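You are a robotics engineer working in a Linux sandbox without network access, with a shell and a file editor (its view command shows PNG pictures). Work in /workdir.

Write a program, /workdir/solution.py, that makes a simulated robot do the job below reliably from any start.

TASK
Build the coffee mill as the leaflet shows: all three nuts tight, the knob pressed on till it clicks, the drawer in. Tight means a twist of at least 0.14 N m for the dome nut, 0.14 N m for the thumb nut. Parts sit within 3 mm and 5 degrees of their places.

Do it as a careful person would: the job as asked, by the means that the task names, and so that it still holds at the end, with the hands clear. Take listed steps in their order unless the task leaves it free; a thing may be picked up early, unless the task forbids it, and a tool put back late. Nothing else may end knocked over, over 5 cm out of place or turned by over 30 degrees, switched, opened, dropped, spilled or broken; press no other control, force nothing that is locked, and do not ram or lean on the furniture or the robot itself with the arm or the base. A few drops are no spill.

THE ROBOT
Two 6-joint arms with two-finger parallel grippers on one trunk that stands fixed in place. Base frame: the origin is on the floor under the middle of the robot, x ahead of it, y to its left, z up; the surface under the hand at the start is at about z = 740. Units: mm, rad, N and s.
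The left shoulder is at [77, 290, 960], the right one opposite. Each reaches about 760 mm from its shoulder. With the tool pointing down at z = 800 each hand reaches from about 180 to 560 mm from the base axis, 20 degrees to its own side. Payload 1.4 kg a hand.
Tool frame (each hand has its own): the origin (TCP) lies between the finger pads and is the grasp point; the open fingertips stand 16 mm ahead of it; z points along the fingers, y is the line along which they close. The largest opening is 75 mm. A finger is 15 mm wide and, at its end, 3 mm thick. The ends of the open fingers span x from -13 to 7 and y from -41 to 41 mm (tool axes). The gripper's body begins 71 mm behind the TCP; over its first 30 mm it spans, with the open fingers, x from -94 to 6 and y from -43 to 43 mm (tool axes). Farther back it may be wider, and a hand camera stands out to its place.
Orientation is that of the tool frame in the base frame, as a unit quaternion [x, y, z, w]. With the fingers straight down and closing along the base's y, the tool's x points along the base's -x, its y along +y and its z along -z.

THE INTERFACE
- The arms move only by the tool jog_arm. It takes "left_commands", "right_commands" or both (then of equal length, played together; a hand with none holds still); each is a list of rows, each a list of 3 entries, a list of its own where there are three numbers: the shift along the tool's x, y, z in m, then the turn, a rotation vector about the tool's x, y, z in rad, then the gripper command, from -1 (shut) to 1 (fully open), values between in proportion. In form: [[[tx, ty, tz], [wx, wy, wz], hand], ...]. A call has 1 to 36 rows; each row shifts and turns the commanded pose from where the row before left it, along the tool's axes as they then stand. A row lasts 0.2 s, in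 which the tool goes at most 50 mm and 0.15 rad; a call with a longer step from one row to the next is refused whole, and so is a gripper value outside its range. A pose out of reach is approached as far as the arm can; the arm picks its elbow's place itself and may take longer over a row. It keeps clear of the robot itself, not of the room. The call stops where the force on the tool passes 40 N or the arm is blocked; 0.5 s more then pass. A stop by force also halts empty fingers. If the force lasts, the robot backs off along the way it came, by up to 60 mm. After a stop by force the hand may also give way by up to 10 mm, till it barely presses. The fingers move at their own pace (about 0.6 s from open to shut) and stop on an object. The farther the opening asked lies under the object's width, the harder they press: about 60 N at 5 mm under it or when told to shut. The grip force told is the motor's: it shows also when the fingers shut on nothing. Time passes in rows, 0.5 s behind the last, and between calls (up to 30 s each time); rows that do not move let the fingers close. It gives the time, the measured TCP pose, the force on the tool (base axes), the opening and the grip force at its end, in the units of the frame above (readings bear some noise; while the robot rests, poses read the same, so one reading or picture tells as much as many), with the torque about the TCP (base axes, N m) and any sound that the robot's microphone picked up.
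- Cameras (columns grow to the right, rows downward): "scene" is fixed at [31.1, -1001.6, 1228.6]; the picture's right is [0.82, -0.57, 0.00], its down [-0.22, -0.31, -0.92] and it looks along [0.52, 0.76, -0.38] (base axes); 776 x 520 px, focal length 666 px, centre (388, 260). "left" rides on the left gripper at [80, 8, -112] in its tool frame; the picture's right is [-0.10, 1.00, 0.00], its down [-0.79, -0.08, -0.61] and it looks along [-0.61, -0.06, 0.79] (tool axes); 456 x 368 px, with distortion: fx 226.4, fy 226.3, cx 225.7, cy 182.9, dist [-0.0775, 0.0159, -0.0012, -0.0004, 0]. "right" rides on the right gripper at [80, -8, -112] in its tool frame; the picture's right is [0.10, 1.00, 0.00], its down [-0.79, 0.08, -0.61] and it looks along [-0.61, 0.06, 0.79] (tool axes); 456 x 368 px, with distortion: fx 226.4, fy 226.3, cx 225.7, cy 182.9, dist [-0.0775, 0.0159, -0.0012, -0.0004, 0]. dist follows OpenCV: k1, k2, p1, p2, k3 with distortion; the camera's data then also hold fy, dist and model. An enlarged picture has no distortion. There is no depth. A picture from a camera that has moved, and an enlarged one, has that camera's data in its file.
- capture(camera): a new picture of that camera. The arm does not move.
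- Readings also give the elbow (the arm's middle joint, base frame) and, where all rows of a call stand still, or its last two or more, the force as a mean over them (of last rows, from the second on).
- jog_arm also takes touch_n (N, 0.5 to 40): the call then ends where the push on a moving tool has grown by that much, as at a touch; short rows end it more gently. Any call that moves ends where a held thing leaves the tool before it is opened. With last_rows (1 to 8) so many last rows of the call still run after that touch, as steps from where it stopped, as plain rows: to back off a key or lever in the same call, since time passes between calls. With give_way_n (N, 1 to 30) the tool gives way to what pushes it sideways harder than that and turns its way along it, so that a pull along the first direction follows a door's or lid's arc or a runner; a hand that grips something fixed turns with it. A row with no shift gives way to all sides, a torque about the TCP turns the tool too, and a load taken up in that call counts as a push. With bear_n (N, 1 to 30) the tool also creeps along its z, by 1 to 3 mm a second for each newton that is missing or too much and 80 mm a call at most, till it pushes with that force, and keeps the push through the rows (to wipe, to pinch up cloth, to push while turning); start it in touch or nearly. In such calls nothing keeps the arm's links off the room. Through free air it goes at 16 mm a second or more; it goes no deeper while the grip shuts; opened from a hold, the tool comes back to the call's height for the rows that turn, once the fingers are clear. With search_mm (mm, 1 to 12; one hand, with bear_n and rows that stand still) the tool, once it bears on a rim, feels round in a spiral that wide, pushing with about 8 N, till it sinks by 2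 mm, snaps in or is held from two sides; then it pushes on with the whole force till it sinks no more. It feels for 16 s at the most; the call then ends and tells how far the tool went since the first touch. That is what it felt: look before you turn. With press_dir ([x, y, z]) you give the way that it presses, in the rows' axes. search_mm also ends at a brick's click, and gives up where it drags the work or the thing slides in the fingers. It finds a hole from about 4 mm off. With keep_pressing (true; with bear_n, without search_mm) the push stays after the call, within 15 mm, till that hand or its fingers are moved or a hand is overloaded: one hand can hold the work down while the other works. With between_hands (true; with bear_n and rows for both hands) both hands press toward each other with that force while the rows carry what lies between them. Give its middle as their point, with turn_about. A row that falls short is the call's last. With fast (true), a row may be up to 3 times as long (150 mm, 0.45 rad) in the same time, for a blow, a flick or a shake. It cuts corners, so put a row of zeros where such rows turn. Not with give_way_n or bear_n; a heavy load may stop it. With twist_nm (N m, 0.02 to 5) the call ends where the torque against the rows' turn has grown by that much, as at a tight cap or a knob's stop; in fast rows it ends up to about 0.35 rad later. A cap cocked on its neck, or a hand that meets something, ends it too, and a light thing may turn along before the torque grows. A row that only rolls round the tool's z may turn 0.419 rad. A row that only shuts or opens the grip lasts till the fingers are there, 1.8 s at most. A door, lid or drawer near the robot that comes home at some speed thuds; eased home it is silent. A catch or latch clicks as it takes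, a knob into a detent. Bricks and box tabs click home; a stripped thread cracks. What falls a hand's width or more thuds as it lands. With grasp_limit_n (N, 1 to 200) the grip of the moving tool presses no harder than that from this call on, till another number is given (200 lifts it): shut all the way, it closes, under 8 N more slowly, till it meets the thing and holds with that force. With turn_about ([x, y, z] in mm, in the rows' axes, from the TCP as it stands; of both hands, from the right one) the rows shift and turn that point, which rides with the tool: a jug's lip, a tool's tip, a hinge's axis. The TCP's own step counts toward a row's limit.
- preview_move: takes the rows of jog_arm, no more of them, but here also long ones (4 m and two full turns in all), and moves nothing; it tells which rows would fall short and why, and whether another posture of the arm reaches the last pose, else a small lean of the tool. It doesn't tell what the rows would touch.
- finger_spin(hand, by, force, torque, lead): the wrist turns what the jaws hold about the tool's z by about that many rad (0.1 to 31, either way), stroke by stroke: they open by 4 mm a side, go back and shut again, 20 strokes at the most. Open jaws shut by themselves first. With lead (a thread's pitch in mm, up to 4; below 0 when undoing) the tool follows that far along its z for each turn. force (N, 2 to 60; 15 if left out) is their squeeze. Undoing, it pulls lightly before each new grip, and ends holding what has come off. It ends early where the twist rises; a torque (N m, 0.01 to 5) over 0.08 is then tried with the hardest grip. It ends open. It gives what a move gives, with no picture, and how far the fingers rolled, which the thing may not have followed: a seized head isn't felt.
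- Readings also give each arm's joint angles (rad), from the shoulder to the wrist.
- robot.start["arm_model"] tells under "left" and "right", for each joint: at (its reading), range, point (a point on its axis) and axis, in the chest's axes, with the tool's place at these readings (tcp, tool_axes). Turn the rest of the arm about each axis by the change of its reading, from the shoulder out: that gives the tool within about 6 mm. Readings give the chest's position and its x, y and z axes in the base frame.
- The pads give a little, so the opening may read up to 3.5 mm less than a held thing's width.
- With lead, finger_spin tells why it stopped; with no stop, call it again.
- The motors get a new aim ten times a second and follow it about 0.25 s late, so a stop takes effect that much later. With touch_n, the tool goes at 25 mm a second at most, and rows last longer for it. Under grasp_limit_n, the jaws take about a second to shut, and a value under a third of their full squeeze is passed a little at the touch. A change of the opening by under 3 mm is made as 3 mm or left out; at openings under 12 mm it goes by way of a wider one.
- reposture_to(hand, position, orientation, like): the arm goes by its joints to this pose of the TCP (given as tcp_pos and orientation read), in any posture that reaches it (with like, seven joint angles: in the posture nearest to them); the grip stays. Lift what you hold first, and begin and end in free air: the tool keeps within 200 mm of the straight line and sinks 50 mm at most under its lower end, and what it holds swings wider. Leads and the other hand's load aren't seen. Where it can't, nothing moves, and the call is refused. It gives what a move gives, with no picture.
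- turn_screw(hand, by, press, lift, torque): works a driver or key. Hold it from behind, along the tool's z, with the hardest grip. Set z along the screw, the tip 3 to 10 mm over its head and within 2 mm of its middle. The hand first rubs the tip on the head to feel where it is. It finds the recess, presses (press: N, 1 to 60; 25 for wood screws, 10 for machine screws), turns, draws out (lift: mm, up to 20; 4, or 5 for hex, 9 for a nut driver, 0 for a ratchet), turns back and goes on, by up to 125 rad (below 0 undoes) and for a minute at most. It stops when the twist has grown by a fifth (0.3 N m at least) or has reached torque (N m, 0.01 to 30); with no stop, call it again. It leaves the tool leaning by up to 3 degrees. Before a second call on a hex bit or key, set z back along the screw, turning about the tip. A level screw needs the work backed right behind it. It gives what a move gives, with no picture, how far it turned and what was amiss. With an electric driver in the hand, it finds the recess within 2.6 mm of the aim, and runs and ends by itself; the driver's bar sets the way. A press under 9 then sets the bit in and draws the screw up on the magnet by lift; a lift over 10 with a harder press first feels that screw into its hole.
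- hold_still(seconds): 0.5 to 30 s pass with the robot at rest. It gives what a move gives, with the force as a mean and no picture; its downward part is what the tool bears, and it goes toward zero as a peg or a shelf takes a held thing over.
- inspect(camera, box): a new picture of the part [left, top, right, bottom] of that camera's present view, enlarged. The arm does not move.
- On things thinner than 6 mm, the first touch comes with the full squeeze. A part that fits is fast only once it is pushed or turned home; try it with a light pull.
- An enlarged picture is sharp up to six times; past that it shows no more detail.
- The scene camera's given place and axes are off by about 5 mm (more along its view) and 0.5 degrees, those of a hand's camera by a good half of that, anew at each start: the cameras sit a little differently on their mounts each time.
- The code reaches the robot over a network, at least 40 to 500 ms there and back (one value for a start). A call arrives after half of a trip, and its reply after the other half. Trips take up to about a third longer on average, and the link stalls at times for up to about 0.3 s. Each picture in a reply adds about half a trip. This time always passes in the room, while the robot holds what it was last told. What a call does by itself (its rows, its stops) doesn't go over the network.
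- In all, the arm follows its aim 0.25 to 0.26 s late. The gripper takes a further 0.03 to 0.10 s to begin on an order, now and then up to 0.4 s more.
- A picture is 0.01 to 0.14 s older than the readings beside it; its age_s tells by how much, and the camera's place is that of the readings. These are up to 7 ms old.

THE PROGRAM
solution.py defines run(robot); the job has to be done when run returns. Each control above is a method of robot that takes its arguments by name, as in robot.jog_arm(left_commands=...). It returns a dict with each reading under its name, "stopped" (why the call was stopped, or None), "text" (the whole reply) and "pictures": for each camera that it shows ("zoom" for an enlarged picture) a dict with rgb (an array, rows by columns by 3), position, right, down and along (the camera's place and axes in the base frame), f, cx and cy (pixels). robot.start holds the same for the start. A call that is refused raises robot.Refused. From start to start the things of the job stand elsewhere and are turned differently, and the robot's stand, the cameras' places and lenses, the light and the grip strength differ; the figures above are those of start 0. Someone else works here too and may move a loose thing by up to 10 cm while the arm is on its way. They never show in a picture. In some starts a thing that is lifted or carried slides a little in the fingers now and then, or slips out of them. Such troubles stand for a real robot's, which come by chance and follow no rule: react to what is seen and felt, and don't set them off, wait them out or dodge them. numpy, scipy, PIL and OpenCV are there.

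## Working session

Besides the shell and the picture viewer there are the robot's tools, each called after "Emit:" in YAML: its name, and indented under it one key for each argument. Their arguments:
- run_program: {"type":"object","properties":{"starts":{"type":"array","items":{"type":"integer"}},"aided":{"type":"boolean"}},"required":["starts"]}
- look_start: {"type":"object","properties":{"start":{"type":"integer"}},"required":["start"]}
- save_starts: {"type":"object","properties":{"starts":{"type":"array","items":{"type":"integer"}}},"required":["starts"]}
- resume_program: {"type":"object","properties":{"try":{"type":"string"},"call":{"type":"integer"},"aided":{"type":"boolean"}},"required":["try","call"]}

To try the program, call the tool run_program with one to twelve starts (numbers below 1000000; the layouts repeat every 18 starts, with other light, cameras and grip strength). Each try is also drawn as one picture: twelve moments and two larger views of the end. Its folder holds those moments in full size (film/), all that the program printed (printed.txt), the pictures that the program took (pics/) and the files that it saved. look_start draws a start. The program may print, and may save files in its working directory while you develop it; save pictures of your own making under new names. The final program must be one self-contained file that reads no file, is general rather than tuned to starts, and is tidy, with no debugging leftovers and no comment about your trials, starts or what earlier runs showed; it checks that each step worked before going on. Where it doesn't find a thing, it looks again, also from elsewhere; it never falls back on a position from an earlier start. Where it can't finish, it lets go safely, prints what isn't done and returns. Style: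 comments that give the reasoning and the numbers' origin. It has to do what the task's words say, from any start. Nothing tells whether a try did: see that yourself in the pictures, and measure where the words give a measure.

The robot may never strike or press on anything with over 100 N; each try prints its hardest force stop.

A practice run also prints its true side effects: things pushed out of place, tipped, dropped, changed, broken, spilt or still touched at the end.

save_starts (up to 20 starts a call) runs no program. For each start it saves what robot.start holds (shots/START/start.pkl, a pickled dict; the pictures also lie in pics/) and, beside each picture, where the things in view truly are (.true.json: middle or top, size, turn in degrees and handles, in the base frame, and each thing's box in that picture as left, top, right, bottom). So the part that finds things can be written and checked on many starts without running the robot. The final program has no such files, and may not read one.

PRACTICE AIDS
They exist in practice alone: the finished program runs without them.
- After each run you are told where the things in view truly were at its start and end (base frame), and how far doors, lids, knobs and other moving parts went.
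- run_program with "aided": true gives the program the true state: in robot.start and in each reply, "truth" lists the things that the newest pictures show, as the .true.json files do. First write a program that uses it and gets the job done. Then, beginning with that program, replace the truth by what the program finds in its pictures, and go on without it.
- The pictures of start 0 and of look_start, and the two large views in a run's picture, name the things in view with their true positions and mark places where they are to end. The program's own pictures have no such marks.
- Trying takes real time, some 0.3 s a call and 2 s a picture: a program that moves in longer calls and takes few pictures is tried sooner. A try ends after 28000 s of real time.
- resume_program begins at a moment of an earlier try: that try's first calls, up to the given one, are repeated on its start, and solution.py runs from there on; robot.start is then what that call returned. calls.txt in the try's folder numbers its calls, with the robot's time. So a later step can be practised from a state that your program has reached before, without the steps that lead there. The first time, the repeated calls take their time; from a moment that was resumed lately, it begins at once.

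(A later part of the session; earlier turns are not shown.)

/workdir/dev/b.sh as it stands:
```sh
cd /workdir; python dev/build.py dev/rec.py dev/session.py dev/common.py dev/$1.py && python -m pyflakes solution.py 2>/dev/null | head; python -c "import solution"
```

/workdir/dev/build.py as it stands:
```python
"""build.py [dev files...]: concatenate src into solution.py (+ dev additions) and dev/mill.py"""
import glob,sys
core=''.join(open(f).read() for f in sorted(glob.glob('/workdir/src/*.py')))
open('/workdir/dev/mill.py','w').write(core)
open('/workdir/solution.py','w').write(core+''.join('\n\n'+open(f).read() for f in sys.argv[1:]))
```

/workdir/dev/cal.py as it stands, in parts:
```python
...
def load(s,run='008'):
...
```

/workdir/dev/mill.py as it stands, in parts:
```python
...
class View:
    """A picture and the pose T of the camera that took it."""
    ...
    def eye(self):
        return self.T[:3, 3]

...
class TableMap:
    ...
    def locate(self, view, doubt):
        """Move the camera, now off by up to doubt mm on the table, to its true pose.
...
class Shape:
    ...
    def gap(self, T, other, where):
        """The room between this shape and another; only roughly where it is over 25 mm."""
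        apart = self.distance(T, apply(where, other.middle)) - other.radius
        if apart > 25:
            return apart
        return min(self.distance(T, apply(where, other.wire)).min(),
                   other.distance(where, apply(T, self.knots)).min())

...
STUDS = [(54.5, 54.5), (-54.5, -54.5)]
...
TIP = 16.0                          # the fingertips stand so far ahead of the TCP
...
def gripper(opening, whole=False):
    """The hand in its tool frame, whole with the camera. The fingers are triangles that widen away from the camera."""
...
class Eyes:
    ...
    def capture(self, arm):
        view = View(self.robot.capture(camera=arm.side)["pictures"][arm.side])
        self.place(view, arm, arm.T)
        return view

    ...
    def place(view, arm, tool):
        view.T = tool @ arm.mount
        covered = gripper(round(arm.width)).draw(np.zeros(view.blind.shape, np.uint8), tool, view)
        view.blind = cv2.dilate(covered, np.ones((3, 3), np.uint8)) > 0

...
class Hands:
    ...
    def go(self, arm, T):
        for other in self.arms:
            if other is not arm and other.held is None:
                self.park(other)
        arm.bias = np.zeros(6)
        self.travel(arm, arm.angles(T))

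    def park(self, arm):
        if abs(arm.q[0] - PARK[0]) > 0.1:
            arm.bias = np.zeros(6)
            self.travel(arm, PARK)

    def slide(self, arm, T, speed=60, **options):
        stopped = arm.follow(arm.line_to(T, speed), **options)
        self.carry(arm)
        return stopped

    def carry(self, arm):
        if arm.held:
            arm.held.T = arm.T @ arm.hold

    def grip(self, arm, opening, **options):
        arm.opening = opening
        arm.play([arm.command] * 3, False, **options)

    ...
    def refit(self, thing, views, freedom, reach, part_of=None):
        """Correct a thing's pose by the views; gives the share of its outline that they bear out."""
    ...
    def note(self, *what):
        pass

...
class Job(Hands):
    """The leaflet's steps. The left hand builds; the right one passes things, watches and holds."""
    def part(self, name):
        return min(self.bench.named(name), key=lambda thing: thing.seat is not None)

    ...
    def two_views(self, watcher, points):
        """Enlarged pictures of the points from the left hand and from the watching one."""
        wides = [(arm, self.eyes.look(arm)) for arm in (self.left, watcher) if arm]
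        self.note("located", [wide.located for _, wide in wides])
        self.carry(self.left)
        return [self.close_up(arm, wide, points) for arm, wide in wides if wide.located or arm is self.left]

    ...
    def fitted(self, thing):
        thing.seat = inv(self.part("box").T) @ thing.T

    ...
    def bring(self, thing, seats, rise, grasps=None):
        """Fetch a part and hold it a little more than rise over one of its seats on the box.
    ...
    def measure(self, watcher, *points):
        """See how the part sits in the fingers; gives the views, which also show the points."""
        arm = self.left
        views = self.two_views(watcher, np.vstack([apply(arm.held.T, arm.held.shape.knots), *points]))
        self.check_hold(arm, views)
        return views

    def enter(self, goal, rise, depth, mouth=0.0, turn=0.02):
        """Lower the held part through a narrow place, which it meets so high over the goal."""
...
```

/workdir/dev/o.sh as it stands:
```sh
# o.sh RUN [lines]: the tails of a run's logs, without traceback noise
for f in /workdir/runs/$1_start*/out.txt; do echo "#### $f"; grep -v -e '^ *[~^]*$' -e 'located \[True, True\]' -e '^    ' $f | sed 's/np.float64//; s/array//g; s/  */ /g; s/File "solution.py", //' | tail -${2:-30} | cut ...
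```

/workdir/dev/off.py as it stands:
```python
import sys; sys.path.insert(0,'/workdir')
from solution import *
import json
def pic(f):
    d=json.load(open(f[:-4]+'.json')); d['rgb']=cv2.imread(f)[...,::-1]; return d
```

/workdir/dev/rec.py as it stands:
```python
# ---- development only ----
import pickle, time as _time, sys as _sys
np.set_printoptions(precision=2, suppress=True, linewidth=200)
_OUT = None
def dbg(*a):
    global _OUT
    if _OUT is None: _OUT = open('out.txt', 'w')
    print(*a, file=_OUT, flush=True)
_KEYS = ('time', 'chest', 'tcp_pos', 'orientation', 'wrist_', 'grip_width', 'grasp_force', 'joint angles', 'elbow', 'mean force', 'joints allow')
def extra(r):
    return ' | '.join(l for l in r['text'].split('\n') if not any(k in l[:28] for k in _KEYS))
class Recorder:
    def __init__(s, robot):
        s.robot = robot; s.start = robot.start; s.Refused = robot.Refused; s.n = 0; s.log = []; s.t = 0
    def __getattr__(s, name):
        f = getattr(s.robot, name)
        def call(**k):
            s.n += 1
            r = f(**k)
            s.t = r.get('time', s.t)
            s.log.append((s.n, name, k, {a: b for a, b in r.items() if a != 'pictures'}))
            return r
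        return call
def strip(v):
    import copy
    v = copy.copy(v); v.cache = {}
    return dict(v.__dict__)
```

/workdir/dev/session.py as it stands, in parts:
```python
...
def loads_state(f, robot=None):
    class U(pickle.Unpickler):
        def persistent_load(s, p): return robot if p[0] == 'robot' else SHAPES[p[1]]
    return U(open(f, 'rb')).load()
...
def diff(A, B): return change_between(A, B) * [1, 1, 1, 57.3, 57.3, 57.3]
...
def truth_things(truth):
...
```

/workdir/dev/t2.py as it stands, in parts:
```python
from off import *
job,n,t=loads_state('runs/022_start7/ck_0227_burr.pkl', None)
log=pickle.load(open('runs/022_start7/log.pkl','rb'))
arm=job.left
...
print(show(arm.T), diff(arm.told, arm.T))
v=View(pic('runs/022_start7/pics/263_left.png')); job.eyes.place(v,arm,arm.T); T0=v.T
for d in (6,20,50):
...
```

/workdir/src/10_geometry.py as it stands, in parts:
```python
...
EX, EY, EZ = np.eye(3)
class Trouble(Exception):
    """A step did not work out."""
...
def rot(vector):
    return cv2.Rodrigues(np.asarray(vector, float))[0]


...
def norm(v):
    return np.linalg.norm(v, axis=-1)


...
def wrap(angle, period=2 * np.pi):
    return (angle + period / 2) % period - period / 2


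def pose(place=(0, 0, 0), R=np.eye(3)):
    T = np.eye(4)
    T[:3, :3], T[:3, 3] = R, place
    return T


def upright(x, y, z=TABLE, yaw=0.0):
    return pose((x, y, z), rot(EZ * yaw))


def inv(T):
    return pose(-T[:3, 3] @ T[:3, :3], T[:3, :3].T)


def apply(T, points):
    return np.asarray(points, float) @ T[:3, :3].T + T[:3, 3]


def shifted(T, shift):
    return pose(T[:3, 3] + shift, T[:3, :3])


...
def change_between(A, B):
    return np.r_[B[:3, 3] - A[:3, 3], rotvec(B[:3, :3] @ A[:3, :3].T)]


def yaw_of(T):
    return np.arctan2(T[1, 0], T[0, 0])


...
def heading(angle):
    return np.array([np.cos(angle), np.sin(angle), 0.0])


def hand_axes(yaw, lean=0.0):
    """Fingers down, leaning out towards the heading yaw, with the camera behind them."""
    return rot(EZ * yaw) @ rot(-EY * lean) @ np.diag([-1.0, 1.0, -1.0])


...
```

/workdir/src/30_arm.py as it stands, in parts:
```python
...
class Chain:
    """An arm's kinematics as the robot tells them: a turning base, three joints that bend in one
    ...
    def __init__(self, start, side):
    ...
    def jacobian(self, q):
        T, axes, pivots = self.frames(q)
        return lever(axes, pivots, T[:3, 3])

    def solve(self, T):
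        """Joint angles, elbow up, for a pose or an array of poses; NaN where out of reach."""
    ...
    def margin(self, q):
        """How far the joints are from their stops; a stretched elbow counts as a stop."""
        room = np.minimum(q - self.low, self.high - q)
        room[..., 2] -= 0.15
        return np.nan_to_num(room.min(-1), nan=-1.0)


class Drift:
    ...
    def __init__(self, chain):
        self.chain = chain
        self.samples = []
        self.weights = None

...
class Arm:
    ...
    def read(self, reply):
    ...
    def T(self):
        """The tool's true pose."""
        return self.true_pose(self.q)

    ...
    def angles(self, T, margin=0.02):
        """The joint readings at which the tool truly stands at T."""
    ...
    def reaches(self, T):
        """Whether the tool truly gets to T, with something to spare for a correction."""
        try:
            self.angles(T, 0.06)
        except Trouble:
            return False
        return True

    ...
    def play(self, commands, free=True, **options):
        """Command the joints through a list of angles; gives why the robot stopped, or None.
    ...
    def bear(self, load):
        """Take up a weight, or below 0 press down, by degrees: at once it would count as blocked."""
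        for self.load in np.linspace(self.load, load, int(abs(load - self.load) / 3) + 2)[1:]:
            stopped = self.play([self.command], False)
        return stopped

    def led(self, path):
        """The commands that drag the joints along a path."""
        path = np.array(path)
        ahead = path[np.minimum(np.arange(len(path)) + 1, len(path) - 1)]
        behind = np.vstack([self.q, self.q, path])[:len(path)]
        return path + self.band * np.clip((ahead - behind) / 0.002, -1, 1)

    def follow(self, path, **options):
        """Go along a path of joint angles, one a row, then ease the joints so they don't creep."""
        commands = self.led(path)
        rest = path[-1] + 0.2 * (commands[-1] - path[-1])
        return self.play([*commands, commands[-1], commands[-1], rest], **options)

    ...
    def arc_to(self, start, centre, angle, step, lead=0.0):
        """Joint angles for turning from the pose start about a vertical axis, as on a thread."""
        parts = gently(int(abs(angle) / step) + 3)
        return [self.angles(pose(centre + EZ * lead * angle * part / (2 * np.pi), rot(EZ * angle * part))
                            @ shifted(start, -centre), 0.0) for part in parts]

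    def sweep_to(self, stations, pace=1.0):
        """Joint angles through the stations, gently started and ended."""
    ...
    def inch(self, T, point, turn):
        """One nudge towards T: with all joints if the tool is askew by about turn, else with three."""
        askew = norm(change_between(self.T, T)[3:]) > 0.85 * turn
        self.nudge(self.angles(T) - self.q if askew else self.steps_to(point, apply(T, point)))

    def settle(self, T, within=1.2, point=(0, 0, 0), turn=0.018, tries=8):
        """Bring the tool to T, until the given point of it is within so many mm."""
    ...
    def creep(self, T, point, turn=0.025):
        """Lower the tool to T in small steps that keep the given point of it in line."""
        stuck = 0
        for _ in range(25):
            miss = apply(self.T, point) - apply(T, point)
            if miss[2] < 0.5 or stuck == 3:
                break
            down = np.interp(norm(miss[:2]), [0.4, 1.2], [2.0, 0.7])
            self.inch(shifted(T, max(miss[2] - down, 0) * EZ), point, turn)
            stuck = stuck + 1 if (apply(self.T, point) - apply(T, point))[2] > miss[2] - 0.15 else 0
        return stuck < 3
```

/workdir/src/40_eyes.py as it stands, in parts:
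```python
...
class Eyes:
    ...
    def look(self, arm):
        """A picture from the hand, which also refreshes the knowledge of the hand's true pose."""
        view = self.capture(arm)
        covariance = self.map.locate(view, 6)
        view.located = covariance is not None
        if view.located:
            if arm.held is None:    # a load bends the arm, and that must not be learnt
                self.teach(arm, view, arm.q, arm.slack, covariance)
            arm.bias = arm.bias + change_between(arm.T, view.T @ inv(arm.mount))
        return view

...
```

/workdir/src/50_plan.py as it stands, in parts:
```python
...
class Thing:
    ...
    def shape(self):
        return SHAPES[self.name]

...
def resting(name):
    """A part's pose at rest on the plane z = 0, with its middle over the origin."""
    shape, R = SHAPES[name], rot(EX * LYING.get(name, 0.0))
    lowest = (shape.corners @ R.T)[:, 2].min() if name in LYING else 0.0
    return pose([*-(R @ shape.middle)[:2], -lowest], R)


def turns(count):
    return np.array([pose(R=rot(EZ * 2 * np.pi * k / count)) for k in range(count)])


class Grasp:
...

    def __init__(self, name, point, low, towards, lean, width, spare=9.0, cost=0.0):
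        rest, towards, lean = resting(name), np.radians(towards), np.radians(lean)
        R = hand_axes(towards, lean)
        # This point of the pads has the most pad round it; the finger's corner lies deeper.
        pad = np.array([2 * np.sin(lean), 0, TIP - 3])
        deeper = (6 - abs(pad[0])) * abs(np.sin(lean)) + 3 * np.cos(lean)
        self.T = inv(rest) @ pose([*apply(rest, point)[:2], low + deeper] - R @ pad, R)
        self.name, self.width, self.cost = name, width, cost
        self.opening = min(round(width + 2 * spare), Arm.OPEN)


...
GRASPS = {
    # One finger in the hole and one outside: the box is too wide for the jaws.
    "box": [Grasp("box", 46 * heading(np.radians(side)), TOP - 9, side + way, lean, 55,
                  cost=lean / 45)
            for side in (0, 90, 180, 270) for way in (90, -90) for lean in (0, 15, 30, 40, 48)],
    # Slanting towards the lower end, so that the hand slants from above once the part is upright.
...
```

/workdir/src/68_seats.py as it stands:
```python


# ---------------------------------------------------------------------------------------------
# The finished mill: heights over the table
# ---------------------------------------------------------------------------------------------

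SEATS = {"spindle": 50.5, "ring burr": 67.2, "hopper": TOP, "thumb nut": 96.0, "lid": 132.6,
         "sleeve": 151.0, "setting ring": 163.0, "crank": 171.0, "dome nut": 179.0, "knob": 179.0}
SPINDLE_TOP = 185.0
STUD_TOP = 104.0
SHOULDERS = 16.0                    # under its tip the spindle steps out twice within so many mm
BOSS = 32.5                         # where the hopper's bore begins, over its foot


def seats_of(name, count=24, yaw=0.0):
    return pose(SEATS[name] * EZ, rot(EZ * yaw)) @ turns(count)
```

View /workdir/v/a.png

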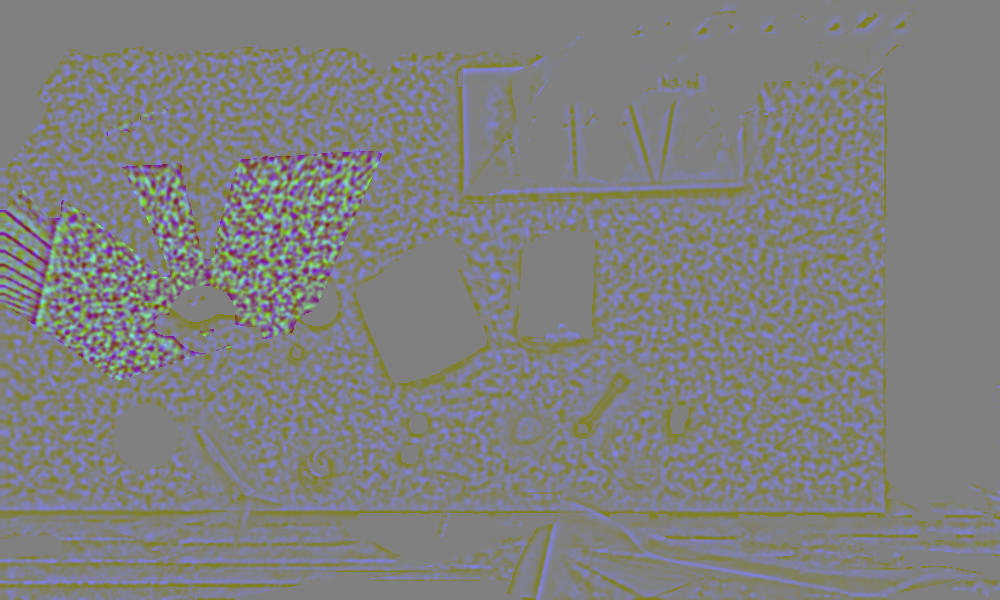

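```bash
cd /workdir; export OMP_NUM_THREADS=1 OPENBLAS_NUM_THREADS=1; cat runs/022_start7/pics/264_zoom.json; echo; cat > dev/t3.py <<'E'
from off import *
job,n,t=loads_state('runs/022_start7/ck_0227_burr.pkl', None)
log=pickle.load(open('runs/022_start7/log.pkl','rb'))
arm=job.left; d=arm.drift
for q,f,e,c in d.samples:
    print(q, 'err', e*[1,1,1,57,57,57], 'J', np.linalg.solve(arm.chain.jacobian(q), e)*1000)
arm.read(log[228][3]); arm.bias=np.zeros(6)
v=View(pic('runs/022_start7/pics/263_left.png')); job.eyes.place(v,arm,arm.T); T0=v.T
v.T=T0@pose(R=rot(EX*np.radians(-10))); job.eyes.map.locate(v,25)
e=change_between(arm.told, v.T@inv(arm.mount)); print(arm.q, e*[1,1,1,57,57,57], np.linalg.solve(arm.chain.jacobian(arm.q), e)*1000)
rows=log[228][2]['left_commands']; print(len(rows))
E
python dev/t3.py
```

```text
{"position": [464.3, 418.4, 928.2], "right": [-0.2893, 0.9565, -0.038], "down": [0.6379, 0.2223, 0.7373], "along": [0.7137, 0.1891, -0.6746], "f": 481.6, "cx": 246.4, "cy": 326.6, "age_s": 0.071}
[-0.81  0.06  1.7   1.45  1.56  0.19] err [-12.65  15.72  -0.39   4.97  -0.75  -2.1 ] J [-34.46 -52.53  38.59 -57.87  55.11 -67.82]
[-0.6   0.66  1.1   1.25  1.46  0.6 ] err [-5.57 10.56  1.35  5.22 -1.75 -1.3 ] J [  -4.25  -77.79  110.75 -106.11   54.05  -34.77]
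[-0.    0.74  0.97  1.25  1.7  -0.51] err [ 0.57  2.36 10.13  3.44 -4.85 -1.24] J [  16.98 -114.46  167.35 -140.19   58.36  -15.58]
[0.45 0.71 1.02 1.23 1.57 0.19] err [ 1.22 -7.3   7.62  1.54 -6.43 -1.2 ] J [  41.29  -90.3   119.26 -118.84   75.75    6.87]
[0.9  0.24 1.61 1.4  1.4  0.41] err [ -3.17 -10.49  -1.63  -1.31  -6.48  -2.23] J [ 70.   -50.14  31.97 -77.01  71.08  39.84]
[ 0.31 -0.    1.74  1.46  1.7  -0.6 ] err [ 1.49  0.11  6.14  1.84 -5.7  -2.19] J [ 40.83 -74.83  44.57 -54.58  60.7    5.98]
[0.1  0.4  1.4  1.35 1.57 1.4 ] err [-0.81  1.56  3.72  3.39 -4.85 -1.94] J [ 27.03 -75.89  77.05 -79.97  67.73  -5.74]
[ 0.52  0.74  1.53  0.94  1.51 -0.51] err [ 1.15 -7.37  3.6   0.73 -6.12 -2.35] J [  44.07  -71.77   94.23 -109.76   64.13    7.25]
[-0.03  0.76  1.56  0.91  1.5   0.01] err [ 0.24  4.49  1.6   3.67 -4.79 -2.21] J [  18.76  -80.78  111.34 -115.19   63.62  -14.72]
[ 0.5   0.62  1.77  0.83  1.49 -0.1 ] err [ 1.26 -5.72  1.74  0.98 -6.1  -2.49] J [ 46.58 -66.75  79.08 -98.58  65.94   8.09]
[-0.25  0.79  1.49  0.94  1.51  0.04] err [-1.73  6.54  1.27  4.38 -3.64 -2.22] J [  11.52  -78.99  113.3  -114.09   60.42  -22.74]
[0.28 0.95 0.84 1.21 1.66 0.7 ] err [-0.47 -6.13  6.56  2.64 -5.72 -1.63] J [  37.48 -125.83  203.04 -161.25   72.34   -0.72]
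[0.47 0.28 1.94 0.79 1.66 0.66] err [ 1.81 -4.43  6.26  1.52 -6.32 -1.35] J [ 47.93 -71.14  62.26 -76.61  76.7   13.55]
[-0.41  0.22  2.52 -0.12  1.62  0.16] err [-2.3   9.37 11.32  5.02 -3.41  0.16] J [  0.33 -72.37  74.87 -93.73  51.   -25.89]
[-0.85  0.98  1.14  1.26  2.11  1.87] err [-5.97  9.98  2.07  4.41 -0.01 -2.77] J [  -3.34  -69.28  122.52 -134.63   61.63  -45.46]
[-1.18  0.93  1.26  1.12  0.74 -1.7 ] err [-12.31  10.46  -7.46   4.67   0.45  -2.31] J [-20.04  -7.75  24.92 -32.17  47.76 -78.75]
[ 1.02  0.47  1.72  1.22  2.36 -1.29] err [ -8.52 -16.62  13.18  -1.13  -5.51  -2.91] J [ 66.65 -28.14  18.55 -23.56  64.98  48.65]
[0.07 0.61 1.75 1.12 1.52 0.03] err [-0.87  4.06 -2.62  2.79 -4.97 -3.18] J [ 25.17 -75.26  90.67 -98.68  61.49 -11.15]
[ 0.81  0.31  1.56  1.33  1.77 -1.6 ] err [ -1.18 -12.41  11.66  -0.52  -5.86  -2.13] J [ 57.99 -48.86  35.2  -59.1   66.65  25.18]
[-0.3   1.29  0.35  1.34  1.53  0.1 ] [ 16.56   9.48  34.73   6.74 -10.01  -1.14] [  12.34 -847.9  1567.58 -921.84   58.8   -17.37]
28
```

```bash
cd /workdir; cat > dev/e9.py <<'E'
def wide_locate(job, arm, v):
    T0 = v.T
    for a, dz in product((0, -5, -10, 5, -15), (0, 15)):
        v.T = shifted(T0 @ pose(R=rot(EX * np.radians(a))), dz * EZ)
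        if job.eyes.map.locate(v, 25) is not None: return True
    v.T = T0; return False
def probe(job):
    arm = job.left; job.park(job.right); dbg('origin', arm.chain.origin, arm.chain.lengths, arm.chain.shoulder)
    job.go(arm, pose((400, 330, 950), hand_axes(0.1, 0.2)))
    for lean, q2s in ((15, (1.0, 0.7, 0.55, 0.45, 0.35, 0.55, 0.8)), (45, (1.0, 0.7, 0.55, 0.45, 0.35, 0.25, 0.55))):
        for q2 in q2s:
            qs = [arm.chain.solve(pose(arm.chain.base * [1, 1, 0] + r * heading(0.3) + 870 * EZ, hand_axes(0.3, np.radians(lean)))) for r in np.arange(300, 800, 0.5)]
            q = min(qs, key=lambda q: np.nan_to_num(abs(q[2] - q2), nan=9))
            arm.bias = np.zeros(6)
            arm.follow(arm.sweep_to([q]))
            for k in range(2):
                v = job.eyes.capture(arm); ok = wide_locate(job, arm, v)
                e = change_between(arm.told, v.T @ inv(arm.mount))
                dbg(lean, q2, k, ok, 'q', arm.q, 'lag', (q - arm.q) * 1000, 'err', e * [1, 1, 1, 57, 57, 57], 'vs pred', diff(arm.T, v.T @ inv(arm.mount)), 'F', arm.force, extra(arm.reply)[:100])
                if k == 0: arm.read(job.robot.hold_still(seconds=2))
STEPS = [('box', 0), ('spindle', 0), ('burr', 0), ('probe', probe)]
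E
sh dev/b.sh e9
```

```text
(no output)
```

Emit:
resume_program:
  try: "022_start7"
  call: 227
  aided: true

```text
start 7: the program ran to its end; ended at 426 s after 59 calls; force stops 0; side effects: none; picture: runs/023_start7/film.png
truly, at the start (base frame, mm): mill box middle [542.0, 114.0, 792.0], turned -156.0 degrees; burr spindle middle [321.0, 416.0, 749.0], turned 124.0 degrees; ring burr middle [317.0, 269.0, 756.0], turned 11.0 degrees; mill hopper middle [566.0, 450.0, 771.0], turned 81.0 degrees; hopper lid middle [363.0, 526.0, 748.0], turned 166.0 degrees; spacer sleeve middle [488.0, 302.0, 746.0], turned 36.0 degrees; grind setting ring middle [374.0, -39.0, 744.0], turned 65.0 degrees; mill crank middle [412.0, -155.0, 752.0], turned 141.0 degrees; grounds drawer middle [569.0, -87.0, 760.0], turned -93.0 degrees; thumb nut middle [382.0, 119.0, 746.0], turned 59.0 degrees; thumb nut middle [337.0, 132.0, 746.0], turned 69.0 degrees; dome nut middle [302.0, -209.0, 749.0], turned 65.0 degrees; crank knob middle [389.0, -268.0, 753.0], turned 171.0 degrees
truly, at the end (base frame, mm): mill box middle [351.0, 91.0, 792.0], turned -170.0 degrees; mill hopper middle [566.0, 450.0, 771.0], turned 81.0 degrees; hopper lid middle [363.0, 526.0, 748.0], turned 166.0 degrees; spacer sleeve middle [488.0, 302.0, 746.0], turned 36.0 degrees; mill crank middle [412.0, -155.0, 752.0], turned 141.0 degrees; thumb nut middle [419.0, 297.0, 746.0], turned 119.0 degrees; thumb nut middle [420.0, 386.0, 746.0], turned 124.0 degrees; dome nut middle [302.0, -209.0, 749.0], turned 65.0 degrees; crank knob middle [389.0, -268.0, 753.0], turned 171.0 degrees
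```

```bash
cd /workdir; sh dev/o.sh 023 40 260
```

```text
#### /workdir/runs/023_start7/out.txt
resumed from /workdir/runs/022_start7/ck_0227_burr.pkl
origin [-0. 0. 0.24 -0.24 1.57 -0. ] [264.01 252.23 74.05] [ 20.04 959.9 ]
15 1.0 0 True q [-0.3 0.85 1.03 1. 1.57 0. ] lag [ -0.27 25.36 -31.22 6.31 4.72 -1.39] err [-2.73 4.31 3.81 4.42 -2.98 -0.95] vs pred [-0.14 -0.23 -0.16 0.01 -0.1 -0.03] F [-3.7 -0.7 -1.4] 
15 1.0 1 True q [-0.3 0.85 1.03 1. 1.57 0. ] lag [ -0.1 24.98 -29.8 6.3 4.88 -2.34] err [-2.78 4.43 3.85 4.41 -2.95 -1.01] vs pred [-0.18 -0.11 -0.13 0.01 -0.07 -0.1 ] F [-2.1 -0.1 -0.5] 
15 0.7 0 True q [-0.3 1.02 0.67 1.14 1.57 0. ] lag [-1.17 18.68 22.18 7.66 3.75 -0.27] err [-3.91 3.83 3.98 4.34 -3.04 -0.72] vs pred [-0.91 -0.25 -0.15 0.01 -0.22 -0.04] F [-0.7 0. 0.8] 
15 0.7 1 True q [-0.3 1.02 0.67 1.14 1.57 0. ] lag [-0.56 15.6 26.59 4.93 5.02 -1.05] err [-4.24 3.68 3.9 4.43 -3.01 -0.78] vs pred [-1.24 -0.4 -0.19 0.1 -0.2 -0.09] F [0. 0.5 0.8] 
15 0.55 0 True q [-0.3 1.1 0.54 1.21 1.57 0. ] lag [-0.95 12.91 8.48 6.96 1.1 -1.74] err [-7.4 3.03 2.34 4.43 -2.92 -0.85] vs pred [-4.44 -1.08 -1.38 0.09 -0.1 -0.09] F [-0.5 -0.2 1.1] 
15 0.55 1 True q [-0.3 1.1 0.54 1.21 1.57 0. ] lag [-1.07 12.36 8.41 6.27 0.97 -1.63] err [-7.38 3.09 2.31 4.43 -2.94 -0.84] vs pred [-4.42 -1.02 -1.4 0.09 -0.12 -0.07] F [-0.8 -0.1 0.2] 
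15 0.45 0 True q [-0.3 1.14 0.48 1.25 1.57 0. ] lag [ 0.32 21.91 -33.37 15.67 1.47 -0.84] err [-10.38 1.53 1. 4.45 -2.9 -0.92] vs pred [-7.75 -1.87 -2.31 0.09 -0.07 0. ] F [-0.2 -0.6 0.3] 
15 0.45 1 True q [-0.3 1.14 0.48 1.25 1.57 -0. ] lag [ 0.47 21.36 -32.75 15.52 1.6 0.2 ] err [-10.43 1.59 0.87 4.42 -2.88 -0.88] vs pred [-7.8 -1.8 -2.44 0.05 -0.05 0.04] F [-0.7 0. 0.9] 
15 0.35 0 True q [-0.3 1.2 0.4 1.29 1.57 0. ] lag [ -1.37 5.96 -35.36 22.59 0.53 -1.54] err [-13.79 1.48 0.3 4.43 -2.99 -0.92] vs pred [-10.91 -2.7 -2.8 0.06 -0.15 -0.02] F [ 1.8 0.3 -0.4] 
15 0.35 1 True q [-0.3 1.21 0.39 1.29 1.57 0. ] lag [ -1.69 2.8 -31.28 18.73 0.25 -0.65] err [-14.86 1.24 -0.62 4.36 -2.84 -0.86] vs pred [-12. -2.94 -3.67 -0.01 0.01 0.05] F [2.4 1.2 0.1] 
15 0.55 0 True q [-0.3 1.08 0.6 1.19 1.57 0. ] lag [ -0.6 30.37 -48.12 23.5 1.53 -1.29] err [-25.1 -1.96 -17.42 3.37 0.78 -0.99] vs pred [-22.5 -5.99 -20.72 -1. 3.66 0.05] F [-5.1 -2. -1.7] 
15 0.55 1 True q [-0.3 1.08 0.59 1.19 1.57 0. ] lag [ -0.67 29.55 -40.28 22.33 0.73 -1.23] err [-7.87 3.02 2.21 4.42 -2.93 -0.87] vs pred [-5.24 -1. -1.19 0.02 -0.08 0.02] F [-5.2 -0.8 -0.9] 
15 0.8 0 True q [-0.3 1.01 0.82 1.11 1.57 0. ] lag [ -0.94 -27.88 -17.53 -14.05 0.59 -1.84] err [-4.36 4.67 1.9 4.39 -2.83 -1.13] vs pred [-2.03 0.11 -0.64 -0.04 0.1 0.05] F [ 0. -0.5 -1.6] 
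15 0.8 1 True q [-0.3 1.01 0.82 1.11 1.57 0. ] lag [ -1.63 -25.66 -18.56 -12.8 0.01 -2.16] err [-3.92 5.01 2.1 4.38 -2.85 -1.1 ] vs pred [-1.59 0.46 -0.49 -0.05 0.07 0.06] F [ 0.1 0. -1.1] 
45 1.0 0 True q [-0.3 0.98 1. 0.4 1.57 -0. ] lag [ -1.08 -15.96 5.62 -9.67 3.23 3.25] err [-5.57 2.58 9.54 3.83 -2.77 1.01] vs pred [ 0.71 1.87 0.42 0.11 -0.19 -0.03] F [3.9 1.3 0.7] 
45 1.0 1 True q [-0.3 0.98 1. 0.4 1.57 -0. ] lag [ -1.04 -15.5 4.6 -8.94 3.24 3.27] err [-5.58 2.62 9.65 3.82 -2.75 1.01] vs pred [ 0.7 1.91 0.53 0.1 -0.17 -0.04] F [ 4.2 2.7 -0.8] 
45 0.7 0 True q [-0.3 1.12 0.67 0.54 1.58 0.01] lag [ 0.44 6.81 26.96 -5.86 -5.33 -8.5 ] err [-7.92 0.3 10.15 3.71 -2.87 1.08] vs pred [-1.11 0.66 1. 0.11 -0.36 -0.01] F [0.2 0. 1.3] 
45 0.7 1 True q [-0.3 1.12 0.67 0.54 1.57 0.01] lag [ 0.79 6.34 26.62 -6.4 -4.26 -8.19] err [-7.79 0.45 10.06 3.73 -2.88 1.1 ] vs pred [-1. 0.8 0.92 0.13 -0.38 0.01] F [0.2 0.1 1.5] 
45 0.55 0 True q [-0.3 1.18 0.55 0.59 1.57 0. ] lag [-0.34 22.98 2.25 11.34 -3.65 -3.08] err [-12.85 -0.31 3.46 3.49 -2.17 1.22] vs pred [-5.72 -0.52 -5.65 -0.05 0.35 0. ] F [1.3 0.3 0.8] 
45 0.55 1 True q [-0.3 1.18 0.57 0.59 1.57 0. ] lag [ -0.2 22.34 -16.73 12.97 -3.94 -3.48] err [-10.48 0.19 9.41 3.76 -2.9 1.18] vs pred [-3.54 -0.04 0.44 0.19 -0.38 0. ] F [-0.5 0.3 0.4] 
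45 0.45 0 True q [-0.3 1.26 0.48 0.65 1.57 -0. ] lag [ -0.24 -10.05 -26.69 1.46 -2.37 0.35] err [-11.65 0.16 20.31 4.34 -4.66 1.12] vs pred [-5.17 -0.07 11.9 0.64 -2.15 0.06] F [ 3. 0.9 -1.5] 
45 0.45 1 True q [-0.3 1.22 0.52 0.62 1.57 0. ] lag [ 0.09 24.68 -66.65 36.02 -2.45 -0.4 ] err [-15.48 -1.31 7.98 3.81 -2.88 1.13] vs pred [-8.73 -1.55 -0.71 0.16 -0.37 0.02] F [-3.6 -0.7 0.1] 
45 0.35 0 True q [-0.3 1.32 0.35 0.71 1.57 0. ] lag [ 0.48 -22.29 6.58 -7.08 -2.57 -0.74] err [-7.31 0.73 30.37 4.73 -5.96 1.1 ] vs pred [-0.76 0.85 21.92 1.07 -3.46 -0.01] F [ 4. 0.1 -0.1] 
45 0.35 1 True q [-0.3 1.31 0.37 0.7 1.57 0. ] lag [ 0.72 -15.03 -14.2 -0.18 -2.12 -0.5 ] err [-20.99 -3.13 5.99 3.82 -2.7 1. ] vs pred [-14.51 -3.04 -2.39 0.12 -0.19 0. ] F [2.4 0.4 0. ] 
45 0.25 0 True q [-0.3 1.31 0.34 0.72 1.57 0. ] lag [ -0.51 -1.19 -22.31 5.55 -2.74 -0.13] err [-23.96 -3.36 -0.17 3.52 -1.84 1.09] vs pred [-17.13 -4.02 -8.67 -0.16 0.67 0. ] F [-1.6 -0.4 -0.7] 
45 0.25 1 True q [-0.3 1.3 0.32 0.73 1.57 0. ] lag [-0.3 10.41 -1.81 -4.3 -1.68 -0.17] err [-16.62 -1.27 7.57 3.78 -2.77 1.2 ] vs pred [-9.58 -2. -1.13 0.16 -0.26 0.01] F [-2.4 -0.4 1.5] 
45 0.55 0 False q [-0.3 1.14 0.62 0.56 1.57 -0. ] lag [ 0.17 55.39 -64.78 47.24 -2.21 0.4 ] err [-7.06 0.59 9.1 3.54 -2.55 1.26] vs pred [ 0. 0. 0. 0. -0. -0.] F [-7.1 -2.3 -0.7] 
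45 0.55 1 True q [-0.3 1.16 0.59 0.58 1.57 0. ] lag [ 0.65 40. -39.02 22.29 -2.6 -0.85] err [-11.84 -0.57 9.17 3.79 -2.88 1.14] vs pred [-4.91 -1.19 0.21 0.21 -0.34 -0.07] F [-4.8 -1.3 -0.1] 
== checkpoint probe: call 286 t=425.5 cpu=14
```

```bash
cd /workdir; export OMP_NUM_THREADS=1 OPENBLAS_NUM_THREADS=1
cat > dev/t4.py <<'E'
from off import *
import glob
L={}
for s in range(18):
    tr=[]
    for f in glob.glob(f'shots/{s}/pics/*.true.json'): tr+=json.load(open(f))['things']
    st=pickle.load(open(f'shots/{s}/start.pkl','rb'))
    ch=[Chain(st,k) for k in ('left','right')]
    ths=truth_things(tr)
    r=[(min(norm((t.middle-c.base)[:2]) for c in ch),t) for t in ths]
    print(s, ch[0].base, len(ths), ', '.join(f'{t.name} {d:.0f}' for d,t in sorted(r,key=lambda e:-e[0]) if d>520 or t.name=='box'))
print(ch[0].wrist)
E
python dev/t4.py
```

```text
0 [ 60.  299.9 919.1] 13 hopper 685, thumb nut 620, dome nut 569, lid 530, box 527
1 [ 60.1 300.  919.3] 13 ring burr 620, box 578, drawer 520
2 [ 60.  300.1 918.9] 13 hopper 681, box 612
3 [ 60.1 300.  919.3] 13 box 641, crank 601
4 [ 59.9 300.1 919.3] 13 box 574, hopper 561
5 [ 60.2 300.1 919. ] 13 box 632, spindle 623
6 [ 60.  300.1 919.3] 12 ring burr 664, thumb nut 579, box 534
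7 [ 60.1 299.8 919. ] 13 drawer 552, hopper 528, box 516
8 [ 60.  300.  919.3] 13 spindle 642, setting ring 630, hopper 570, box 504
9 [ 59.9 300.  919.1] 13 spindle 697, box 647, hopper 646, ring burr 570
10 [ 60.  300.2 919. ] 13 hopper 629, knob 586, box 551
11 [ 60.1 299.9 919.1] 13 spindle 719, box 575
12 [ 60.1 300.1 919.2] 13 box 556
13 [ 60.1 300.1 919. ] 13 hopper 612, box 575, dome nut 539
14 [ 60.  299.9 918.9] 13 hopper 705, box 651, crank 567, drawer 548
15 [ 59.8 299.9 919.1] 13 box 668, hopper 667, setting ring 581
16 [ 59.9 300.2 919. ] 13 hopper 618, box 555
17 [ 60.  300.  919.1] 13 setting ring 664, sleeve 623, thumb nut 561, hopper 541, box 518
[ -44.03   -0.05 -166.26]
```

```bash
cd /workdir; export OMP_NUM_THREADS=1 OPENBLAS_NUM_THREADS=1; cat > dev/t5.py <<'E'
from off import *
log=pickle.load(open('runs/022_start15/log.pkl','rb'))
def told(r): return pose(r['left_tcp_pos'], Rotation.from_quat(r['left_orientation']).as_matrix())
C=told(log[110][3])
for n,name,k,r in log[111:118]:
    if name!='jog_arm': continue
    Cs=[]
    for row in k['left_commands']:
        C=C@pose(np.array(row[0])*1000, rot(row[1])); Cs.append(C)
    print(n, len(Cs), r['time'], diff(told(r),C), r['left_wrist_force'], r['left_wrist_torque'], r['left_joint angles'], extra(r)[:300])
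    if r['stopped']:
        for c in Cs[:12]: print('     ', diff(told(r),c))
        C=told(r)
E
python dev/t5.py
```

```text
112 1 221.0 [12.32 -5.85 25.16 -2.01 -4.06  0.1 ] [-4.6, 2.5, -2.8] [0.15, -0.24, 0.02] [0.356, 1.066, 0.0, 0.965, 0.243, 1.796, 0.182] 
113 1 222.3 [ 22.97 -10.38  51.15  -4.08  -8.16   0.27] [-3.7, 1.5, -5.5] [0.2, -0.1, -0.04] [0.356, 1.065, 0.0, 0.963, 0.243, 1.798, 0.182] 
114 1 223.9 [ 33.36 -15.18  81.28  -6.18 -12.62   0.41] [2.0, -1.2, -2.2] [-0.06, -0.32, 0.01] [0.356, 1.068, 0.0, 0.963, 0.244, 1.796, 0.182] stops so far: 1 | stopped in row 1 (left hand): the arm was blocked; the commanded pose is now the measured one
      [ 33.36 -15.18  81.28  -6.18 -12.62   0.41]
115 9 227.1 [ 38.62 -16.41 106.81  -7.67 -15.62   0.77] [-1.1, 0.8, -5.7] [0.22, -0.05, 0.0] [0.354, 1.045, 0.0, 0.901, 0.38, 1.796, 0.173] stops so far: 2 | stopped in row 9 (left hand): the arm was blocked; the commanded pose is now the measured one
      [22.2  -9.33 17.26 -3.63 -7.46  0.44]
      [ 33.72 -13.9   55.04  -5.89 -12.18   0.57]
      [ 42.83 -17.56  94.04  -8.16 -16.91   0.65]
      [ 41.74 -16.47 103.87  -8.13 -16.87   0.55]
      [ 40.43 -15.95 113.73  -8.12 -16.85   0.54]
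      [ 38.98 -15.8  123.63  -8.14 -16.85   0.62]
      [ 38.98 -15.8  123.63  -8.14 -16.85   0.62]
      [ 38.98 -15.8  123.63  -8.14 -16.85   0.62]
      [ 38.62 -16.41 106.81  -7.67 -15.62   0.77]
116 7 229.9 [ 29.6  -12.39  85.25  -6.09 -11.87   0.45] [0.1, -0.6, -6.2] [0.27, -0.03, -0.01] [0.354, 1.011, 0.0, 0.915, 0.325, 1.798, 0.183] stops so far: 3 | stopped in row 7 (left hand): the arm was blocked; the commanded pose is now the measured one
      [ 3.71 -1.6   6.94 -0.56 -0.47 -0.04]
      [15.79 -5.97 39.52 -3.   -5.18  0.28]
      [25.9  -9.59 73.41 -5.46 -9.88  0.54]
      [ 33.95 -12.41 108.43  -7.92 -14.58   0.75]
      [ 33.95 -12.41 108.43  -7.92 -14.58   0.75]
      [ 33.95 -12.41 108.43  -7.92 -14.58   0.75]
      [ 29.6  -12.39  85.25  -6.09 -11.87   0.45]
117 20 232.7 [-152.09   62.2   -65.82    2.4     6.57    2.28] [1.9, -1.5, 0.7] [0.01, 0.02, 0.0] [0.344, 0.354, 0.0, 1.784, -0.183, 1.829, 0.255] stops so far: 3 | stopped in row 10 (left hand): the held thing left the tool; the commanded pose is now the measured one
      [ 99.61 -43.71 -78.02   6.27  11.06  -3.24]
      [108.51 -45.06 -44.55   3.93   6.19  -2.44]
      [115.38 -45.62 -10.07   1.56   1.32  -1.7 ]
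      [101.48 -38.94  -5.8    1.53   1.59  -1.29]
      [ 81.18 -29.55  -2.21   1.5    1.95  -0.75]
      [ 60.18 -20.16  -0.9    1.49   2.3   -0.26]
      [ 38.61 -10.76  -1.52   1.48   2.64   0.2 ]
      [17.34 -1.68 -3.7   1.47  2.96  0.63]
      [-4.13  7.32 -7.27  1.47  3.27  1.04]
      [-25.77  16.26 -12.08   1.48   3.57   1.44]
      [-46.92  24.87 -17.87   1.49   3.87   1.81]
      [-68.47  33.55 -24.77   1.5    4.16   2.18]
```

```bash
cd /workdir; python - <<'E'
import re
def sub(f,a,b,n=1):
    s=open(f).read(); assert a in s,(f,a); open(f,'w').write(s.replace(a,b) if n==0 else s.replace(a,b,n))
sub('src/30_arm.py','''        """How far the joints are from their stops; a stretched elbow counts as a stop."""
        room = np.minimum(q - self.low, self.high - q)
        room[..., 2] -= 0.15
''','''        """How far the joints are from their stops. With the elbow within 0.38 rad of straight, the
        hand wanders by centimetres from its readings, so that counts as a stop."""
        room = np.minimum(q - self.low, self.high - q)
        room[..., 2] = np.minimum(room[..., 2], q[..., 2] - self.origin[2] - 0.38)
''')
sub('src/30_arm.py','''        stuck = 0
        for _ in range(25):
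            miss = apply(self.T, point) - apply(T, point)
            if miss[2] < 0.5 or stuck == 3:
                break
            down = np.interp(norm(miss[:2]), [0.4, 1.2], [2.0, 0.7])
            self.inch(shifted(T, max(miss[2] - down, 0) * EZ), point, turn)
            stuck = stuck + 1 if (apply(self.T, point) - apply(T, point))[2] > miss[2] - 0.15 else 0
        return stuck < 3
''','''        lowest, stuck = np.inf, 0
        for _ in range(40):
            miss = apply(self.T, point) - apply(T, point)
            if miss[2] < 0.5:
                return True
            if miss[2] < lowest - 0.3:
                lowest, stuck, breakaway = miss[2], 0, self.breakaway.copy()
            if stuck == 5:
                break
            down = np.interp(norm(miss[:2]), [0.4, 1.2], [2.0, 0.7]) + 0.4 * stuck
            self.inch(shifted(T, max(miss[2] - down, 0) * EZ), point, turn)
            stuck += 1
        self.breakaway = breakaway          # it wasn't friction that held the joints
        return False
''')
sub('src/40_eyes.py','''        covariance = self.map.locate(view, 6)
        view.located''','''        covariance = self.map.locate(view, 6)
        if covariance is None:
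            covariance = self.map.locate(view, 25)
        view.located''')
sub('src/50_plan.py','''    def __init__(self, name, point, low, towards, lean, width, spare=9.0, cost=0.0):
        rest, towards, lean = resting(name), np.radians(towards), np.radians(lean)
''','''    def __init__(self, name, point, low, towards, lean, width, spare=9.0, cost=0.0, fitted=False):
        rest, towards, lean = np.eye(4) if fitted else resting(name), np.radians(towards), np.radians(lean)
''')
E
cat > src/74_nuts.py <<'E'

    # The nuts

    def free_turn(self, nut, seat):
        """The first and last heading of the longest stroke that the left hand can give a nut."""
        arm, grasp = self.left, GRASPS[nut.name][0]
        hand, solids = gripper(LOOSE, True), self.bench.solids([nut], arm)

        def free(yaw):
            tools = [upright(*seat[:3, 3] + rise * EZ, yaw) @ grasp.T for rise in (0, 7)]
            return all(arm.reaches(T) and min(hand.gap(T, *solid) for solid in solids) > 2 for T in tools)

        outward = np.arctan2(*(seat[:3, 3] - arm.chain.base)[1::-1])
        runs = [list(run) for fits, run in groupby(outward + np.radians(range(120, -121, -5)), free) if fits]
        run = max(runs, key=len, default=[])
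        if len(run) < 10:
            raise Trouble(f"there is no room to turn the {nut.name}")
        return run[0], run[-1]

    def stroke(self, nut, last, step):
        """Turn the gripped nut on to the heading last; gives whether it met resistance."""
        arm, grasp = self.left, GRASPS[nut.name][0]
        yaw = last + (yaw_of(arm.T @ inv(grasp.T)) - last + 0.5) % (2 * np.pi) - 0.5
        centre = nut.T[:3, 3]
        commands = arm.led(arm.arc_to(upright(*centre, yaw) @ grasp.T, centre, last - yaw, step, PITCH))
        stopped = arm.play([*commands, commands[-1]], False, fast=True, twist_nm=0.12)
        turned = (yaw - yaw_of(arm.T @ inv(grasp.T)) + 0.5) % (2 * np.pi) - 0.5
        nut.T = upright(*centre - EZ * PITCH * turned / (2 * np.pi), yaw - turned)
        self.note("stroke", arm, nut.T @ grasp.T, arm.torque, np.degrees(turned))
        return stopped is not None

    def turn_back(self, nut, first, step):
        arm, grasp = self.left, GRASPS[nut.name][0]
        arm.opening = LOOSE
        arm.play([arm.q] * 2, False)
        back = (first - yaw_of(nut.T) + 0.5) % (2 * np.pi) - 0.5
        arm.follow(arm.arc_to(nut.T @ grasp.T, nut.T[:3, 3], back, step), fast=True)
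        nut.T = upright(*nut.T[:3, 3], first)
        self.note("back", arm, nut.T @ grasp.T)

    def tighten(self, nut, last):
        """Turn on by degrees until the wrist feels the twist; False if the stroke ends first."""
        arm, grasp = self.left, GRASPS[nut.name][0]
        for _ in range(15):
            if wrap(yaw_of(nut.T) - last) < 0.05 and wrap(yaw_of(nut.T) - last) > -0.5:
                break
            before = arm.angles(nut.T @ grasp.T)
            nut.T = nut.T @ pose(R=rot(-0.05 * EZ))
            q = arm.angles(nut.T @ grasp.T, 0.0)
            arm.play([q + arm.band * np.clip((q - before) / 0.002, -1, 1)] * 2, False)
            self.note("twist", arm, nut.T @ grasp.T, arm.torque)
            if arm.torque[2] > TIGHT:
                return True
        return False

    def caught(self, nut):
        """Whether the thread holds the nut against a light pull."""
        arm, start = self.left, self.left.T
        self.slide(arm, shifted(start, 12 * EZ), 30, free=False)
        self.note("pull", arm, start)
        return (arm.T - start)[2, 3] < 4

    def run_down(self, nut, seat, watcher):
        """Screw on the nut, which the left hand holds on the tip of its thread."""
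        arm, grasp = self.left, GRASPS[nut.name][0]
        first, last = self.free_turn(nut, seat)
        nut.T = upright(*seat[:2, 3], nut.T[2, 3], yaw_of(nut.T))
        arm.held = None
        arm.bear(-3)
        self.stroke(nut, last, 0.12)
        arm.bear(0)
        if not self.caught(nut):
            arm.held = nut
            self.carry(arm)
            raise Trouble(f"the {nut.name} does not catch its thread")
        for count in range(40):
            self.turn_back(nut, first, 0.25 if count else 0.12)
            if count % 4 == 0:
                self.refit(nut, self.two_views(watcher, apply(nut.T, nut.shape.knots)),
                           np.eye(6)[:, :3] * [2, 2, 1], 3)
                self.note("nut", inv(seat) @ nut.T)
            arm.settle(nut.T @ grasp.T, 2.5, (0, 0, TIP), 0.035)
            self.grip(arm, 0)
            if self.stroke(nut, last, 0.25) and self.tighten(nut, last):
                break
        else:
            raise Trouble(f"the {nut.name} does not get tight")
        arm.opening = LOOSE
        arm.play([arm.q] * 3, False)
        self.slide(arm, shifted(arm.T, 50 * EZ))
        self.refit(nut, self.two_views(watcher, apply(nut.T, nut.shape.knots)), np.eye(6)[:, :3] * 2, 3)
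        self.note("nut", inv(seat) @ nut.T)
        self.fitted(nut)

    def set_thumb_nut(self, stud):
        nut, box = self.part("thumb nut"), self.part("box")
        seat = pose((*stud, SEATS["thumb nut"]))
        first, _ = self.free_turn(nut, box.T @ seat)
        clear = STUD_TOP - SEATS["thumb nut"]
        # From 20 mm over the stud, the hand's own camera still sees it under the nut.
        goal, watcher = self.bring(nut, seat @ turns(1) @ pose(R=rot(EZ * (first - yaw_of(box.T)))), clear + 18,
                                   GRASPS["thumb nut"][:1])
        tip = Thing("stud", box.T @ pose((*stud, 0)))
        self.refit(tip, self.measure(watcher, apply(tip.T, tip.shape.knots)),
                   np.eye(6)[:, :3] * [1.5, 1.5, 0.5], 3, box)
        goal = shifted(goal, (tip.T - goal)[:3, 3] * [1, 1, 0])
        self.enter(goal, clear, 0.8)
        self.run_down(nut, goal, watcher)
E
cat >> src/68_seats.py <<'E'


PITCH = 1.0                         # mm a turn, of all three threads
LOOSE = 36                          # an opening that clears a nut by 7 mm a side
TIGHT = 0.3                         # N m: twice what is asked, as the reading is good to 0.05 or so
E
cat > dev/e8.py <<'E'
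from functools import partial
STEPS = [('box', Job.set_box), ('spindle', Job.set_spindle), ('burr', Job.set_burr), ('hopper', Job.set_hopper)]
STEPS += [(f'nut{k}', partial(Job.set_thumb_nut, stud=STUDS[k])) for k in range(2)]
STEPS += [(n, partial(Job.slip_on, name=n)) for n in ('lid', 'sleeve', 'setting ring')]
E
sh dev/b.sh e8; grep -n "twist " runs/02[01]_start7/out.txt | head -5; tail -30 runs/021_start7/out.txt | cut -c1-200 | head -12
```

```text
runs/020_start7/out.txt:73:[424 757s] twist -1 held [ 54.86  54.63  97.27 130.94   0.26] F [ 1.   0.2 -0.3] M [-0.01  0.09 -0.04] w 18.1 
runs/020_start7/out.txt:74:[425 759s] twist -1 held [ 54.85  54.63  97.27 130.91   0.25] F [-0.6 -0.7  0. ] M [-0.06 -0.02 -0.01] w 18.1 
runs/020_start7/out.txt:75:[426 760s] twist -2 held [ 54.9   54.59  97.27 130.86   0.25] F [ 0.6  0.  -0.4] M [0.02 0.06 0.06] w 18.1 
runs/020_start7/out.txt:76:[427 761s] twist -3 held [ 54.99  54.6   97.27 130.81   0.25] F [0.1 0.1 0.5] M [0.01 0.   0.09] w 18.1 
runs/020_start7/out.txt:77:[428 762s] twist -5 held [ 54.89  54.53  97.28 130.68   0.25] F [-1.2  0.1 -0.9] M [ 0.04 -0.03  0.15] w 18.1 
resumed from /workdir/runs/020_start7/ck_0438_tighten.pkl
1 -0.7 [  5.2   21.34 -17.07  10.25  -8.64 -54.46] [-3.1  2.5 -0.5] [ 0.02 -0.17  0.07] [302.96  30.38 837.3 ] 18.1 
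2 -1.9 [  8.65  22.73 -18.37  11.05  -8.32 -81.07] [-2.1  2.3  0.1] [ 0.18 -0.15  0.28] [302.9   30.4  837.34] 18.1 
3 -4.5 [ 10.76 -22.74  17.53  11.8   12.45 -82.92] [ 2.1 -3.7  0.8] [0.08 0.03 0.36] [303.35  31.56 837.54] 18.1 
4 -7.1 [ 10.81 -22.68  17.45  12.64  12.09 -87.7 ] [ 3.1 -1.4 -0.3] [0.01 0.11 0.36] [303.27  31.53 837.62] 18.1 
5 -9.7 [ 10.61 -22.88  18.52 -13.42  12.59 -91.93] [ 2.8 -3.3 -0.6] [ 0.06 -0.02  0.37] [303.97  30.21 837.54] 18.1 
6 -12.0 [ 12.46 -23.04  19.39 -14.58  -7.19 -99.92] [ 2.3 -3.3  0.4] [ 0.14 -0.13  0.4 ] [303.48  30.02 837.67] 18.1 
7 -14.5 [  13.12  -24.72   22.12  -16.72   -8.16 -106.77] [ 2.5 -3.   0.4] [ 0.08 -0.19  0.52] [303.39  30.01 837.71] 18.1 
8 -17.3 [  12.02  -25.46   23.27  -16.63   10.14 -108.25] [ 1.1 -1.2 -0.9] [ 0.   -0.06  0.53] [303.82  30.24 837.73] 18.4 
9 -19.8 [  12.19  -27.51   26.77  -19.08   10.82 -115.44] [ 1.1 -2.5  0.8] [ 0.05 -0.13  0.56] [303.63  29.99 837.79] 18.4 
10 -22.6 [  12.2   -26.08   24.5   -15.51   10.97 -116.62] [ 2.4 -3.3  0.3] [0.1  0.05 0.66] [303.6   29.83 837.72] 18.4 
11 -25.1 [  12.87  -27.39   26.64  -17.15   11.02 -121.64] [ 2.2 -2.8  0.3] [ 0.05 -0.09  0.64] [303.5   29.91 837.75] 18.4 
```

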